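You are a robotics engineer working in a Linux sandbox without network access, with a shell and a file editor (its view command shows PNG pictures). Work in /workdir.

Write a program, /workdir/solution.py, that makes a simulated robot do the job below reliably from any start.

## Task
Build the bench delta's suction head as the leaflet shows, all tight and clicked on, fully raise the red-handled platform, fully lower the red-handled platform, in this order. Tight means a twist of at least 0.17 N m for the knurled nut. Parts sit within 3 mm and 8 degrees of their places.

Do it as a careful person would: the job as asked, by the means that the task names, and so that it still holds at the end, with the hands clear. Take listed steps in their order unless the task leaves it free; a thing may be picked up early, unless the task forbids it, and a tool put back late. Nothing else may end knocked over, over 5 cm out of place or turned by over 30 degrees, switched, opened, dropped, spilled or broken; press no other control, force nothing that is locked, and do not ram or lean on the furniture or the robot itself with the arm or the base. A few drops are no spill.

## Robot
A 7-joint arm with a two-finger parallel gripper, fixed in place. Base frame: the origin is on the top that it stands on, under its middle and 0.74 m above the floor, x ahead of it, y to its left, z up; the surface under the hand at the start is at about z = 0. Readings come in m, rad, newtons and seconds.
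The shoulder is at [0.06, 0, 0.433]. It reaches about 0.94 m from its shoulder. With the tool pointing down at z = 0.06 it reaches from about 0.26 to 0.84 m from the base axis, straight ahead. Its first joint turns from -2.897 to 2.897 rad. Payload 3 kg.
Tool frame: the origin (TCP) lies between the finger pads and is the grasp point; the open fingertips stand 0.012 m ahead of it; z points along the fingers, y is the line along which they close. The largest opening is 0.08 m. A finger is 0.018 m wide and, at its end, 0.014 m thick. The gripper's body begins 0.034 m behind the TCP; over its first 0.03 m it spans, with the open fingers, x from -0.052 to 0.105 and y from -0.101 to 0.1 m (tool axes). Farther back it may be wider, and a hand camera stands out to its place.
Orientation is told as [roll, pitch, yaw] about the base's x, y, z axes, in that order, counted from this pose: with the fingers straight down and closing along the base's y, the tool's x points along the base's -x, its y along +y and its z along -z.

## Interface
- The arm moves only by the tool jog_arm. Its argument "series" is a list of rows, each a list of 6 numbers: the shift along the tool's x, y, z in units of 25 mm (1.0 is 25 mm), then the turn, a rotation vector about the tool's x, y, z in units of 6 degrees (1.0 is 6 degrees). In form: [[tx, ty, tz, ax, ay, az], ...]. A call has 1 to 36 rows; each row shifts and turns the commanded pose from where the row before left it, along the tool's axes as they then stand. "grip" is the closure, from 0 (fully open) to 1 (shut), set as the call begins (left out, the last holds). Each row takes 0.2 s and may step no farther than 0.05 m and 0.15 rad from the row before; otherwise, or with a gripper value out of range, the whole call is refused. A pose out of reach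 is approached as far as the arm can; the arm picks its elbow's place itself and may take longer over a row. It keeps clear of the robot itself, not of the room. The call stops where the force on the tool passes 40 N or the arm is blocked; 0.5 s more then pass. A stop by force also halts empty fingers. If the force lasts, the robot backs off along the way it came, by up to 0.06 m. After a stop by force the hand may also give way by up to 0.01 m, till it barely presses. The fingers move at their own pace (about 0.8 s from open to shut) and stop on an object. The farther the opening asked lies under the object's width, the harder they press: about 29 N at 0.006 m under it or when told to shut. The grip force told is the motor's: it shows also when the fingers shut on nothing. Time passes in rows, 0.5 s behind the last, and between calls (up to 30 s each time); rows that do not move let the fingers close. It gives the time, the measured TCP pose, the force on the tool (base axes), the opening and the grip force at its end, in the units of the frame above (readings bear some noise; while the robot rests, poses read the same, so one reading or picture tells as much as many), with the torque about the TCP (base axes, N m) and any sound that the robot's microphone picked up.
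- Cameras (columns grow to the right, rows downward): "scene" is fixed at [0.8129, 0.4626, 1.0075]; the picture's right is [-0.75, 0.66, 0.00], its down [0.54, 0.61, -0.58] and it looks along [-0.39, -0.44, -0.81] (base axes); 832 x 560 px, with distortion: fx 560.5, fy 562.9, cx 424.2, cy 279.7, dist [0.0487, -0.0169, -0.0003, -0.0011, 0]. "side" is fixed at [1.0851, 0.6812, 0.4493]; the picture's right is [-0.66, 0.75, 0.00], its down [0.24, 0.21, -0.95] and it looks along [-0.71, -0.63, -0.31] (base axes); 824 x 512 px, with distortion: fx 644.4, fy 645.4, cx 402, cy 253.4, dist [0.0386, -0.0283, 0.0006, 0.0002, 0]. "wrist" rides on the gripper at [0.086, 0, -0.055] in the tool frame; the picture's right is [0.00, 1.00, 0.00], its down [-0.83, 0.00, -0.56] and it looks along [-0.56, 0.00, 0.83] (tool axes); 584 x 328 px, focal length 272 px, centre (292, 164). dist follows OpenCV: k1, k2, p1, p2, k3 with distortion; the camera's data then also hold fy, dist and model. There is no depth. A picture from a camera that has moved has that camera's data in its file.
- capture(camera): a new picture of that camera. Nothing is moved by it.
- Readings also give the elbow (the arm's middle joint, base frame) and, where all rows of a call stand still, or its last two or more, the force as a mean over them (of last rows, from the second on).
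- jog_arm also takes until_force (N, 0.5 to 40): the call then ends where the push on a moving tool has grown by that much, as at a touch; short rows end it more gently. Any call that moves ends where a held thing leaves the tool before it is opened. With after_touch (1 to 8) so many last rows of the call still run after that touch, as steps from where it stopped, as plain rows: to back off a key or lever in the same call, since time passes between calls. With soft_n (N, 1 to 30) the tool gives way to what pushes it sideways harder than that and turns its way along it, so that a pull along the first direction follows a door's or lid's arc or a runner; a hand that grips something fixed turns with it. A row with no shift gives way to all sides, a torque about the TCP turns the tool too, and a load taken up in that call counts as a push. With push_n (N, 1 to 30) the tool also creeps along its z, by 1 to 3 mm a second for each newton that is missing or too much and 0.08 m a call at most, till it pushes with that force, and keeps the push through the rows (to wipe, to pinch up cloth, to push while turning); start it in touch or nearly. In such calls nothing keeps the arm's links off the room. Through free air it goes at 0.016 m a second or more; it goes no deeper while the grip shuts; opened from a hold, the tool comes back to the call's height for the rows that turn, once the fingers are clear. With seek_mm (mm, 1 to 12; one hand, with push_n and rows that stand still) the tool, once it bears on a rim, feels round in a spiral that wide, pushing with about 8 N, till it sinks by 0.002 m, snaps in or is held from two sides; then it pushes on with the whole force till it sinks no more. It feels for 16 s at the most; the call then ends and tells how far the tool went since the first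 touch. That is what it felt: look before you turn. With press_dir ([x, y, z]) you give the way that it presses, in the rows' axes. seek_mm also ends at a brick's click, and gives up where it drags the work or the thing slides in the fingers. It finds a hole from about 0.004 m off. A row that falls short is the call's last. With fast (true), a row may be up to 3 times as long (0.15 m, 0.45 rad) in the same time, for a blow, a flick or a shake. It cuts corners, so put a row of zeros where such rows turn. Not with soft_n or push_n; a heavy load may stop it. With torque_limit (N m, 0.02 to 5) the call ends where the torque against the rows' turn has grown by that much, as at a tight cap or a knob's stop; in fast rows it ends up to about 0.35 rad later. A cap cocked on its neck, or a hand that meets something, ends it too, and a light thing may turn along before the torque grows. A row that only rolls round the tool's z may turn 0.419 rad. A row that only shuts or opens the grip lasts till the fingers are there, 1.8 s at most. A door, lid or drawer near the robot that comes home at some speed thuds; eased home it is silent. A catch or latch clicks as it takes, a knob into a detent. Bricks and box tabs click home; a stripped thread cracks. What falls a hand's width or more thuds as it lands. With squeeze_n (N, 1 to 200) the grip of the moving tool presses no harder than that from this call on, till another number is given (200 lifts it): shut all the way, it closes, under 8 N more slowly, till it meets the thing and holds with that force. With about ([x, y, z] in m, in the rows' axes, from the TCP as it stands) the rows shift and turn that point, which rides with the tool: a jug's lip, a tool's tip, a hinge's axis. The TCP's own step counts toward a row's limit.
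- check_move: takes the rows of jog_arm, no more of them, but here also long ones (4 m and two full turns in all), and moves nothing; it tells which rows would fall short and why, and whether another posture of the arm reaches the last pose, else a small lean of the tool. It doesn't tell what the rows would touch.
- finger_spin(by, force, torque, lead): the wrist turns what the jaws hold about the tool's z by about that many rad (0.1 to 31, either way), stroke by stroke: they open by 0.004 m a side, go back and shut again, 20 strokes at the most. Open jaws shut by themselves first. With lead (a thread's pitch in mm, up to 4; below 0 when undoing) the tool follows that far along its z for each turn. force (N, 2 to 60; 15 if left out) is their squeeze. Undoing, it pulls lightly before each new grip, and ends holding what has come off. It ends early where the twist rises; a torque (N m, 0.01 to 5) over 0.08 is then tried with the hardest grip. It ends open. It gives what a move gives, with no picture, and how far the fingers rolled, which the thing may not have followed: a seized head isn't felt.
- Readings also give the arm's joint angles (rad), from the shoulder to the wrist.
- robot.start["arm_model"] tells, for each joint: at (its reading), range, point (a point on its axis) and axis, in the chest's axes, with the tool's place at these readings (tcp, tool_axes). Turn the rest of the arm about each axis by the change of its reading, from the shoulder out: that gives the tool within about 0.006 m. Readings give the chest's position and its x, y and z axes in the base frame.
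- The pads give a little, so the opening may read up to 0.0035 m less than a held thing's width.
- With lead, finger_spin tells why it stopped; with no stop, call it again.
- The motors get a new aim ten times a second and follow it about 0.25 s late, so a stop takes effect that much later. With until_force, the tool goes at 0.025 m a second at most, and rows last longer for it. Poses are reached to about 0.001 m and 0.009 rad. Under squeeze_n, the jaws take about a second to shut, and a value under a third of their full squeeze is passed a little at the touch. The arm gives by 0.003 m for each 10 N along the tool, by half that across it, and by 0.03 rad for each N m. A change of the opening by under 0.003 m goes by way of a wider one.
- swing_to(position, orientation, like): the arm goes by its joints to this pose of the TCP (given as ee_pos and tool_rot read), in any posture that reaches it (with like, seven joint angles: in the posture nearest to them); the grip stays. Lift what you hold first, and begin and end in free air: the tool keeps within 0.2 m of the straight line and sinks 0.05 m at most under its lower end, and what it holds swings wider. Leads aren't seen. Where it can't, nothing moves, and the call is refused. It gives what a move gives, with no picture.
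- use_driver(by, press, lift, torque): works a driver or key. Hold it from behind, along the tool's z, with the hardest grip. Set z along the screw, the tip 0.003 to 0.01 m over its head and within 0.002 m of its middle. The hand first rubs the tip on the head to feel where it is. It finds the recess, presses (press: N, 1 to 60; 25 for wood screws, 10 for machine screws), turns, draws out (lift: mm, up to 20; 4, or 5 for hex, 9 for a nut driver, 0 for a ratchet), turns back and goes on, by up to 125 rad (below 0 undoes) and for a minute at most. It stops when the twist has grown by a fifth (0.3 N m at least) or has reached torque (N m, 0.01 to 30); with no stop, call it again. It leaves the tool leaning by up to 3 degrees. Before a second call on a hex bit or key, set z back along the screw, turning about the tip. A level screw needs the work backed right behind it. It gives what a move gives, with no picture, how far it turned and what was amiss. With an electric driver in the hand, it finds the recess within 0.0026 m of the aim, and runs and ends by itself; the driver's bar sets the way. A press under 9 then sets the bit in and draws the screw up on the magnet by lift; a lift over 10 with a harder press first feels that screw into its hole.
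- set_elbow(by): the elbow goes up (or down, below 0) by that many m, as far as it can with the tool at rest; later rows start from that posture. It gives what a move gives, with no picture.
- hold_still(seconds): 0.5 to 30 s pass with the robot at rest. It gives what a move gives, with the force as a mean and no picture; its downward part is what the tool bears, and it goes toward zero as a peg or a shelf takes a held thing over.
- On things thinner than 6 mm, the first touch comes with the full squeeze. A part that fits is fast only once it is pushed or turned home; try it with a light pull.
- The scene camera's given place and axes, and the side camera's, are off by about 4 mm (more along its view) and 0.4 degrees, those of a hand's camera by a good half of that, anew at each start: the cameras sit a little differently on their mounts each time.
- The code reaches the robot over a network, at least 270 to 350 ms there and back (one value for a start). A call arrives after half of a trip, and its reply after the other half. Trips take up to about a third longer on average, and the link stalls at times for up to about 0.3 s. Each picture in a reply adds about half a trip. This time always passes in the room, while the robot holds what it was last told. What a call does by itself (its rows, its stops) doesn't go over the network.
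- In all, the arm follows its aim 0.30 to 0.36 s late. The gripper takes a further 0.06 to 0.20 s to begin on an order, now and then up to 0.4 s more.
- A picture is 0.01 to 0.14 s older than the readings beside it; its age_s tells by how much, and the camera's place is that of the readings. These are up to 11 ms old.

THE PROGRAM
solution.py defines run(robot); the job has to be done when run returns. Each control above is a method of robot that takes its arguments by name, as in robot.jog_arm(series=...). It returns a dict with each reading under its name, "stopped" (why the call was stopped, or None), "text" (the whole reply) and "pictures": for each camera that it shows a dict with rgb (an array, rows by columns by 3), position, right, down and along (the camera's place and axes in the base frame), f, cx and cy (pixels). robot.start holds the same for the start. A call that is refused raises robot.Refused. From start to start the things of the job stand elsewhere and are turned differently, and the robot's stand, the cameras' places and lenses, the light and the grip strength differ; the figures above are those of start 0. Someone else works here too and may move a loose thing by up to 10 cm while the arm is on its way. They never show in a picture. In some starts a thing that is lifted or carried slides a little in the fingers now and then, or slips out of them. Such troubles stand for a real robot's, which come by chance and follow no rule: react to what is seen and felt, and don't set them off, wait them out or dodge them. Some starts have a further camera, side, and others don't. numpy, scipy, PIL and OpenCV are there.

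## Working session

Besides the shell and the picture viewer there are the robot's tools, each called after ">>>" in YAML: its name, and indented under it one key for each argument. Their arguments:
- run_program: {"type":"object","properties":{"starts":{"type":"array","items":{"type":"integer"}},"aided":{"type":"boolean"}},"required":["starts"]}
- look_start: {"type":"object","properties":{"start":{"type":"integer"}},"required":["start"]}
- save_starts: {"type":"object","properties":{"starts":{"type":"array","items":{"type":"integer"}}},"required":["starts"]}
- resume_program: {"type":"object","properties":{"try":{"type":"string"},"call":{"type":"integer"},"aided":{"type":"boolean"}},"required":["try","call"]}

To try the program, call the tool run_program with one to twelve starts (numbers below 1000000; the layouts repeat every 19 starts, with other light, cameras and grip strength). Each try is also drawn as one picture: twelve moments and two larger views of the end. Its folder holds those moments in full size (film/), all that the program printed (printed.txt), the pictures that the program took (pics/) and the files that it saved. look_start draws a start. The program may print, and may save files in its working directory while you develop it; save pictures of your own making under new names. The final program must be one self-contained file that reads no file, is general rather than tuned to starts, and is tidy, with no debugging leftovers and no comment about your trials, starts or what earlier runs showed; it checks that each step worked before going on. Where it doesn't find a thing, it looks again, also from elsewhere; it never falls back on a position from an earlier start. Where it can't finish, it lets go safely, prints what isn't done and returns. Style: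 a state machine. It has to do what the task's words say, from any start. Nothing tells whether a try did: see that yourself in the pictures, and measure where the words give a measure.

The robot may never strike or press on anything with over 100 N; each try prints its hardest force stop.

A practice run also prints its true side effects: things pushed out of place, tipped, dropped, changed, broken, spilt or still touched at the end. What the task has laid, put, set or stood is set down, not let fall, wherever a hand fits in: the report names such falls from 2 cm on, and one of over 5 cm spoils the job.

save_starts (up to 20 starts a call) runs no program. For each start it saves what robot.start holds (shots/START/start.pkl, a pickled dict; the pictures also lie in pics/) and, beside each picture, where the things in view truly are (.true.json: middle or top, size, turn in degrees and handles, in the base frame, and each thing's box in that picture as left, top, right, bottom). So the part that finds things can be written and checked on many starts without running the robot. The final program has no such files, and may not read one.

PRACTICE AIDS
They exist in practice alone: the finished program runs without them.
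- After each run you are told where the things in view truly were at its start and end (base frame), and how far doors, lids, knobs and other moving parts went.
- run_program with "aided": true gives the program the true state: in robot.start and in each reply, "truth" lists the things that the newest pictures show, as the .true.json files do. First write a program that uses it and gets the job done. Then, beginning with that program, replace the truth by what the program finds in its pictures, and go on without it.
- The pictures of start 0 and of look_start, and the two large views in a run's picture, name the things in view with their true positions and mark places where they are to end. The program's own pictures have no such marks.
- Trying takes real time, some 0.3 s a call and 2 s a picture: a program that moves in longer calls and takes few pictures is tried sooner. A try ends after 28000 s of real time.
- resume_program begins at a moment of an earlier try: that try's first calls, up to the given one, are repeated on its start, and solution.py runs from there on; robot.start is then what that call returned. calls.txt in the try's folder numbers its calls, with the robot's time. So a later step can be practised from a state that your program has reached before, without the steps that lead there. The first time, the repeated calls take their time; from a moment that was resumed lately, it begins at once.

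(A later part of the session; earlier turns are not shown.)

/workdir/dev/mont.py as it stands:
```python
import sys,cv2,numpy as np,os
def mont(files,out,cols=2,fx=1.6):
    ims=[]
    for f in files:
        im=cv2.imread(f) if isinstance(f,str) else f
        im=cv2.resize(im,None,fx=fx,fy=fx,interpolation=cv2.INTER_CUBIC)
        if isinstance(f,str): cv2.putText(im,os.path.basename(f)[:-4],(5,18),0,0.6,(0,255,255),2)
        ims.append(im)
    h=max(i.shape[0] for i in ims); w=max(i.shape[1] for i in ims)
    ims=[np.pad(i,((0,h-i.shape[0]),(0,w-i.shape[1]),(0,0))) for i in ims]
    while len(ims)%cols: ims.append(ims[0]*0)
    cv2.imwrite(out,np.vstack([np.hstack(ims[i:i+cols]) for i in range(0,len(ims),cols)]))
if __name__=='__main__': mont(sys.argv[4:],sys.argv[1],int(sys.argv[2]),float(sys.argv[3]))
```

View /workdir/v/a.png

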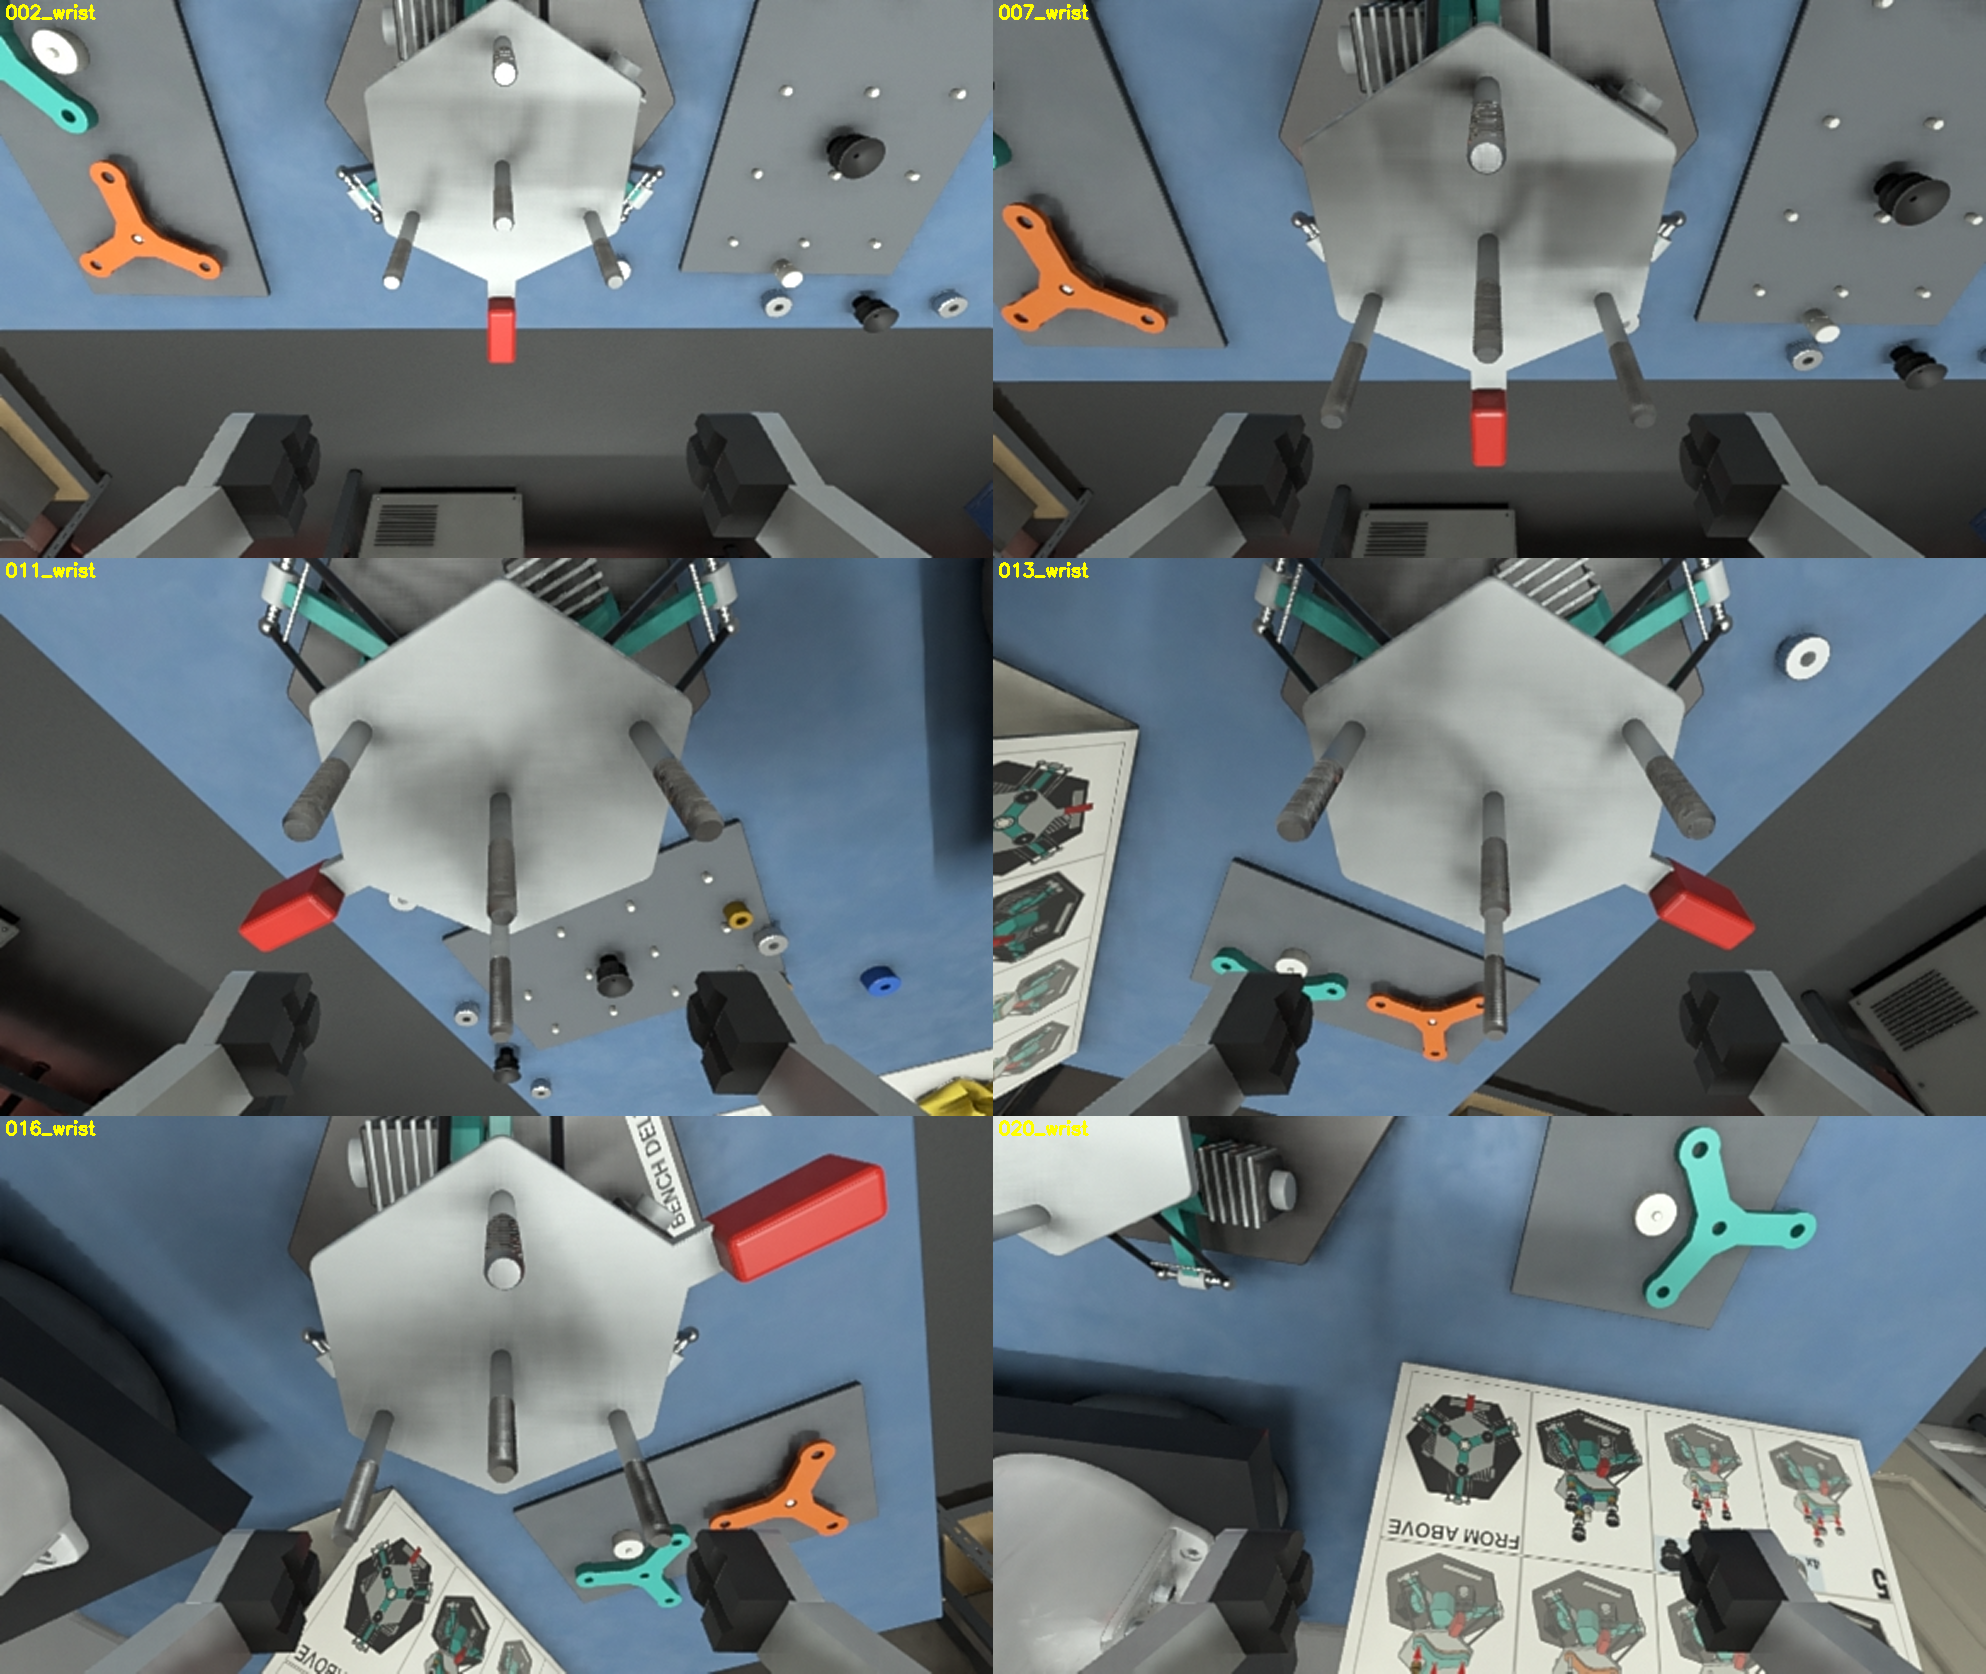

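```bash
cd /workdir; cat > dev/lib.py <<'E'
import numpy as np, time, os, sys, pickle, cv2
from scipy.spatial.transform import Rotation as Rot
np.set_printoptions(precision=4,suppress=True,linewidth=160)
R0=np.diag([-1.,1,-1])
A=lambda *x: np.array(x,float)
Rz=lambda a: Rot.from_euler('z',a,degrees=True).as_matrix()
Ry=lambda a: Rot.from_euler('y',a,degrees=True).as_matrix()
Rx=lambda a: Rot.from_euler('x',a,degrees=True).as_matrix()
def down(yaw,pitch=0): return Rz(yaw)@Ry(pitch)@R0
def rows(p0,Ra,p1,Rb,step=0.045,turn=0.14):
    rv=Rot.from_matrix(Ra.T@Rb).as_rotvec()
    n=max(1,int(np.ceil(max(np.linalg.norm(p1-p0)/step,np.linalg.norm(rv)/turn))))
    out=[];R=Ra
    for i in range(n):
        out.append(list(R.T@(p1-p0)/n/0.025)+list(rv/n/np.radians(6)))
        R=R@Rot.from_rotvec(rv/n).as_matrix()
    return [[float(x) for x in r] for r in out]
SKIP=('text','truth','arm_model','chest axes','chest position','pictures','elbow','joint angles',"joints allow a turn about the tool's z of")
class Bot:
    def __init__(s,robot):
        s.robot=robot; s.r=robot.start; s.n=0; s.truth=robot.start.get('truth'); s.log=[]; s.quiet=False
    def pose(s): return np.array(s.r['ee_pos']), Rot.from_euler('xyz',s.r['tool_rot']).as_matrix()@R0
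    @property
    def p(s): return s.pose()[0]
    @property
    def R(s): return s.pose()[1]
    def call(s,name,**k):
        t=time.time(); r=getattr(s.robot,name)(**k); s.n+=1
        if 'ee_pos' in r: s.r=r
        if r.get('truth'): s.truth=r['truth']
        if not s.quiet or r.get('stopped'): print(s.n,name,{a:b for a,b in k.items() if a!='series'},'rt%.1f'%(time.time()-t),' '.join(f'{a}={b}' for a,b in r.items() if a not in SKIP and b is not None),flush=True)
        return r
    def jog(s,series,**k):
        for i in range(0,len(series),36): r=s.call('jog_arm',series=series[i:i+36],**k)
        return r
    def go(s,q,Q=None,step=0.045,turn=0.14,tail=0,**k):
        p,R=s.pose(); Q=R if Q is None else Q
        return s.jog(rows(p,R,np.array(q,float),Q,step,turn)+[[0]*6]*tail,**k)
    def fine(s,q,Q,tol=0.0003,n=3,**k):
        for i in range(n):
            s.go(q,Q,tail=1,**k)
            if np.linalg.norm(s.p-q)<tol and Rot.from_matrix(s.R.T@Q).magnitude()<0.003: break
    def rel(s,d,step=0.045,tail=0,**k):
        p,R=s.pose(); return s.jog(rows(p,R,p+np.array(d),R,step)+[[0]*6]*tail,**k)
    def grip(s,gap,**k): return s.jog([[0]*6],grip=float(np.clip(1-gap/0.08,0,1)),**k)
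    def cap(s,c='wrist',tag=''):
        x=s.call('capture',camera=c); P=x['pictures'][c]
        s.log.append(dict(P,cam=c,tag=tag,truth=x.get('truth'),reading={k:v for k,v in s.r.items() if k not in('truth','pictures')}))
        cv2.imwrite(f'c{len(s.log)-1:03d}_{tag}.png',P['rgb'][...,::-1])
        return P
    def save(s): pickle.dump(s.log,open('log.pkl','wb'))
    def things(s,name): return [t for t in s.truth if name in t['name']]
    def tr(s,*names):
        x=s.robot.check_move(series=[[0]*6]); s.n+=1; s.truth=x.get('truth',s.truth)
        for t in s.truth:
            if any(n in t['name'] for n in names): print('    TRUTH',{k:v for k,v in t.items() if k not in('size','box','moves','axis')})
CAM=A(0.086,0,-0.055); ALONG=A(-0.562,0,0.827)
def lookpose(target,dist,Q): return np.array(target)-Q@(CAM+ALONG*dist)
E
cat > solution.py <<'E'
import sys; sys.path.insert(0,'/workdir/dev')
from lib import *
def run(robot):
    b=Bot(robot)
    b.go([0.42,0.2,0.2],down(0))
    for name,c in [('cup',(0.394,0.167,0.022)),('muff',(0.501,0.161,0.019)),('nut',(0.544,0.333,0.007)),('filt',(0.338,0.284,0.007))]:
        b.go(A(c[0]+0.01,c[1],0.06),down(0)); b.cap(tag=name)
    b.go(A(0.36,0.284,0.1),down(0))
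    b.go(A(0.19,0.319,0.06),down(90)); b.cap(tag='ej')
    b.go(A(0.45,0.15,0.12),down(0)); b.grip(0.03); b.cap(tag='f30'); b.cap('side',tag='hand');b.cap('scene',tag='hand')
    b.grip(0.0); b.cap(tag='f0')
    b.go(A(0.6,0.4,0.3),down(-45)); b.grip(0.08); b.cap('side',tag='hand')
    b.go(A(0.6,0.4,0.3),down(45)); b.cap('side',tag='hand')
    b.go(A(0.6,0.4,0.3),down(135)); b.cap('side',tag='hand')
    b.go(A(0.45,0.1,0.35),down(0))
    b.go(A(0.45,-0.375,0.3),down(0))
    b.go(A(0.46,-0.375,0.075),down(0)); b.cap(tag='gasket')
    b.go(A(0.45,-0.375,0.2),down(-90))
    b.go(A(0.314,-0.42,0.075),down(-90)); b.cap(tag='mani')
    b.go(A(0.35,-0.42,0.25),down(-90))
    b.go(A(0.26,-0.40,0.2),down(-175)); b.cap(tag='leaf')
    b.go(A(0.25,-0.35,0.17),down(-172,-15)); b.cap(tag='leaf')
    b.go(A(0.23,-0.42,0.2),down(-175,-15)); b.cap(tag='leaf')
    b.save()
E
```

```text
(no output)
```

>>> run_program:
  starts: [0]

```text
start 0: the program ran to its end; ended at 67 s after 40 calls; force stops 0; side effects: none; picture: runs/004_start0/film.png
truly, at the start (base frame, m): bench delta middle [0.36, -0.085, 0.035], turned 90.0 degrees; star gasket middle [0.449, -0.375, 0.023], turned 89.0 degrees; star manifold middle [0.314, -0.412, 0.014], turned 68.0 degrees; brass filter middle [0.284, 0.16, 0.015], turned 33.0 degrees; brass filter middle [0.338, 0.284, 0.007], turned -101.0 degrees; brass filter middle [0.273, 0.264, 0.015], turned -37.0 degrees; blue ejector middle [0.19, 0.319, 0.007], turned -118.0 degrees; knurled nut middle [0.504, 0.017, 0.007], turned -147.0 degrees; knurled nut middle [0.544, 0.333, 0.007], turned -57.0 degrees; knurled nut middle [0.267, 0.203, 0.015], turned 126.0 degrees; knurled nut middle [0.543, 0.172, 0.007],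 turned -101.0 degrees; small suction cup middle [0.546, 0.257, 0.014], turned 3.0 degrees; small suction cup middle [0.394, 0.167, 0.022], turned 32.0 degrees; small suction cup middle [0.349, 0.334, 0.014], turned -5.0 degrees; white muffler middle [0.501, 0.161, 0.019], turned 149.0 degrees; red-handled platform middle [0.373, -0.085, 0.137], slid to 0.0001 (shut 0.0, open 0.06)
truly, at the end (base frame, m): bench delta middle [0.36, -0.085, 0.035], turned 90.0 degrees; star gasket middle [0.449, -0.375, 0.023], turned 89.0 degrees; star manifold middle [0.314, -0.412, 0.014], turned 68.0 degrees; brass filter middle [0.284, 0.16, 0.015], turned 33.0 degrees; brass filter middle [0.338, 0.284, 0.007], turned -101.0 degrees; brass filter middle [0.273, 0.264, 0.015], turned -37.0 degrees; blue ejector middle [0.19, 0.319, 0.007], turned -118.0 degrees; knurled nut middle [0.504, 0.017, 0.007], turned -147.0 degrees; knurled nut middle [0.544, 0.333, 0.007], turned -57.0 degrees; knurled nut middle [0.267, 0.203, 0.015], turned 126.0 degrees; knurled nut middle [0.543, 0.172, 0.007], turned -101.0 degrees; small suction cup middle [0.546, 0.257, 0.014], turned 3.0 degrees; small suction cup middle [0.35, 0.138, 0.022], turned 0.0 degrees; small suction cup middle [0.349, 0.334, 0.014], turned -5.0 degrees; white muffler middle [0.501, 0.161, 0.019], turned 149.0 degrees; red-handled platform middle [0.373, -0.085, 0.137], slid to 0.0001 (shut 0.0, open 0.06)
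truly, parts that move: red-handled platform slides from 0 (shut) to 60 (open) mm: 0.1 at the start, 0.1 to 0.1 on the way, 0.1 at the end
 0.0, -0.791] wrist_force=[0.0, 0.6, 0.7] mean force=[0.0, 0.09, -0.02] torque=[-0.01, -0.01, -0.01] finger_gap=0.08 grip_force=0.1
22 capture {'camera': 'side'} rt2.0 taken=
23 jog_arm {} rt1.9 time_s=36.0 ee_pos=[0.5977, 0.3989, 0.2966] tool_rot=[-0.005, 0.0, 0.794] wrist_force=[-0.1, -0.5, 0.8] torque=[0.01, 0.0, -0.01] finger_gap=0.08 grip_force=0.0
24 capture {'camera': 'side'} rt2.3 taken=
25 jog_arm {} rt2.4 time_s=40.0 ee_pos=[0.6006, 0.4002, 0.2996] tool_rot=[-0.002, 0.002, 2.355] wrist_force=[0.3, 0.4, 0.4] torque=[0.01, 0.01, 0.01] finger_gap=0.08 grip_force=0.1
26 capture {'camera': 'side'} rt2.0 taken=
27 jog_arm {} rt2.7 time_s=45.0 ee_pos=[0.4467, 0.1006, 0.3503] tool_rot=[0.004, 0.009, -0.004] wrist_force=[-0.4, 0.0, -0.7] torque=[0.0, 0.0, -0.03] finger_gap=0.08 grip_force=0.1
28 jog_arm {} rt2.7 time_s=48.2 ee_pos=[0.4498, -0.3754, 0.303] tool_rot=[0.005, -0.005, 0.002] wrist_force=[0.1, -0.2, -0.1] torque=[0.0, -0.02, 0.05] finger_gap=0.08 grip_force=0.0
29 jog_arm {} rt1.4 time_s=50.5 ee_pos=[0.4626, -0.3738, 0.0709] tool_rot=[-0.007, -0.004, 0.002] wrist_force=[-0.2, 0.0, 0.2] torque=[0.01, -0.03, 0.02] finger_gap=0.08 grip_force=0.0
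30 capture {'camera': 'wrist'} rt1.6 taken=
31 jog_arm {} rt2.4 time_s=54.5 ee_pos=[0.4517, -0.3772, 0.2035] tool_rot=[-0.002, 0.002, -1.578] wrist_force=[-0.5, -0.3, -0.1] torque=[0.03, -0.01, 0.01] finger_gap=0.08 grip_force=0.1
32 jog_arm {} rt1.2 time_s=56.5 ee_pos=[0.3133, -0.4186, 0.0751] tool_rot=[-0.005, -0.002, -1.564] wrist_force=[-0.2, -0.5, 0.3] torque=[0.01, 0.01, -0.02] finger_gap=0.08 grip_force=0.1
33 capture {'camera': 'wrist'} rt1.7 taken=
34 jog_arm {} rt1.8 time_s=59.0 ee_pos=[0.3504, -0.4231, 0.2512] tool_rot=[0.005, 0.0, -1.571] wrist_force=[0.1, 0.6, 0.1] torque=[-0.02, 0.0, 0.0] finger_gap=0.08 grip_force=0.0
35 jog_arm {} rt2.6 time_s=62.3 ee_pos=[0.2596, -0.4005, 0.2001] tool_rot=[-0.002, 0.002, -3.056] wrist_force=[0.0, -0.3, 0.1] torque=[-0.03, -0.01, -0.02] finger_gap=0.08 grip_force=0.0
36 capture {'camera': 'wrist'} rt1.6 taken=
37 jog_arm {} rt1.1 time_s=64.3 ee_pos=[0.251, -0.348, 0.1686] tool_rot=[0.002, -0.267, -3.005] wrist_force=[0.0, 0.7, 0.2] torque=[-0.02, 0.03, -0.02] finger_gap=0.08 grip_force=0.0
38 capture {'camera': 'wrist'} rt1.2 taken=
39 jog_arm {} rt1.2 time_s=66.3 ee_pos=[0.2303, -0.4229, 0.2] tool_rot=[-0.007, -0.262, -3.055] wrist_force=[-0.3, -0.3, 0.4] torque=[0.06, -0.02, 0.01] finger_gap=0.08 grip_force=0.0
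40 capture {'camera': 'wrist'} rt1.2 taken=
```

>>> save_starts:
  starts: [19,20,21,22,23,24,25,26,27,28,29,30,31,32,33,34,35,36,37]

```text
shots/19: start.pkl, pics/000_scene.true.json, pics/000_wrist.true.json, pics/000_side.true.json
shots/20: start.pkl, pics/000_scene.true.json, pics/000_wrist.true.json, pics/000_side.true.json
shots/21: start.pkl, pics/000_scene.true.json, pics/000_wrist.true.json, pics/000_side.true.json
shots/22: start.pkl, pics/000_scene.true.json, pics/000_wrist.true.json, pics/000_side.true.json
shots/23: start.pkl, pics/000_scene.true.json, pics/000_wrist.true.json, pics/000_side.true.json
shots/24: start.pkl, pics/000_scene.true.json, pics/000_wrist.true.json, pics/000_side.true.json
shots/25: start.pkl, pics/000_scene.true.json, pics/000_wrist.true.json, pics/000_side.true.json
shots/26: start.pkl, pics/000_scene.true.json, pics/000_wrist.true.json, pics/000_side.true.json
shots/27: start.pkl, pics/000_scene.true.json, pics/000_wrist.true.json, pics/000_side.true.json
shots/28: start.pkl, pics/000_scene.true.json, pics/000_wrist.true.json, pics/000_side.true.json
shots/29: start.pkl, pics/000_scene.true.json, pics/000_wrist.true.json, pics/000_side.true.json
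shots/30: start.pkl, pics/000_scene.true.json, pics/000_wrist.true.json, pics/000_side.true.json
shots/31: start.pkl, pics/000_scene.true.json, pics/000_wrist.true.json, pics/000_side.true.json
shots/32: start.pkl, pics/000_scene.true.json, pics/000_wrist.true.json, pics/000_side.true.json
shots/33: start.pkl, pics/000_scene.true.json, pics/000_wrist.true.json, pics/000_side.true.json
shots/34: start.pkl, pics/000_scene.true.json, pics/000_wrist.true.json, pics/000_side.true.json
shots/35: start.pkl, pics/000_scene.true.json, pics/000_wrist.true.json, pics/000_side.true.json
shots/36: start.pkl, pics/000_scene.true.json, pics/000_wrist.true.json, pics/000_side.true.json
shots/37: start.pkl, pics/000_scene.true.json, pics/000_wrist.true.json, pics/000_side.true.json
```

```bash
cd /workdir; d=runs/004_start0; python3 dev/mont.py v/a.png 2 1.7 $d/c00[0-5]*.png $d/c008*.png $d/c012*.png;  python3 dev/mont.py v/b.png 2 1.2 $d/c006*.png $d/c009*.png $d/c01[01]*.png; python3 -c "
import cv2,glob,numpy as np
cv2.imwrite('v/c.png',np.vstack([cv2.resize(cv2.imread(f)[::-1,::-1],None,fx=2.6,fy=2.6,interpolation=cv2.INTER_CUBIC) for f in sorted(glob.glob('$d/*leaf.png'))[1:]]))
import json
for s in range(19):
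    a=json.load(open(f'shots/{s}/pics/000_scene.true.json'))['things']; b=json.load(open(f'shots/{s+19}/pics/000_scene.true.json'))['things']
    print(s,len(a),len(b),[x['centre'] for x in a]==[x['centre'] for x in b],end='; ')
"
```

```text
0 16 16 True; 1 16 16 True; 2 16 16 True; 3 16 16 True; 4 16 16 True; 5 16 16 True; 6 16 16 True; 7 16 16 True; 8 16 16 True; 9 16 16 False; 10 16 16 True; 11 16 16 True; 12 16 16 True; 13 16 16 True; 14 16 16 True; 15 16 16 True; 16 16 16 True; 17 16 16 True; 18 16 16 True; 
```

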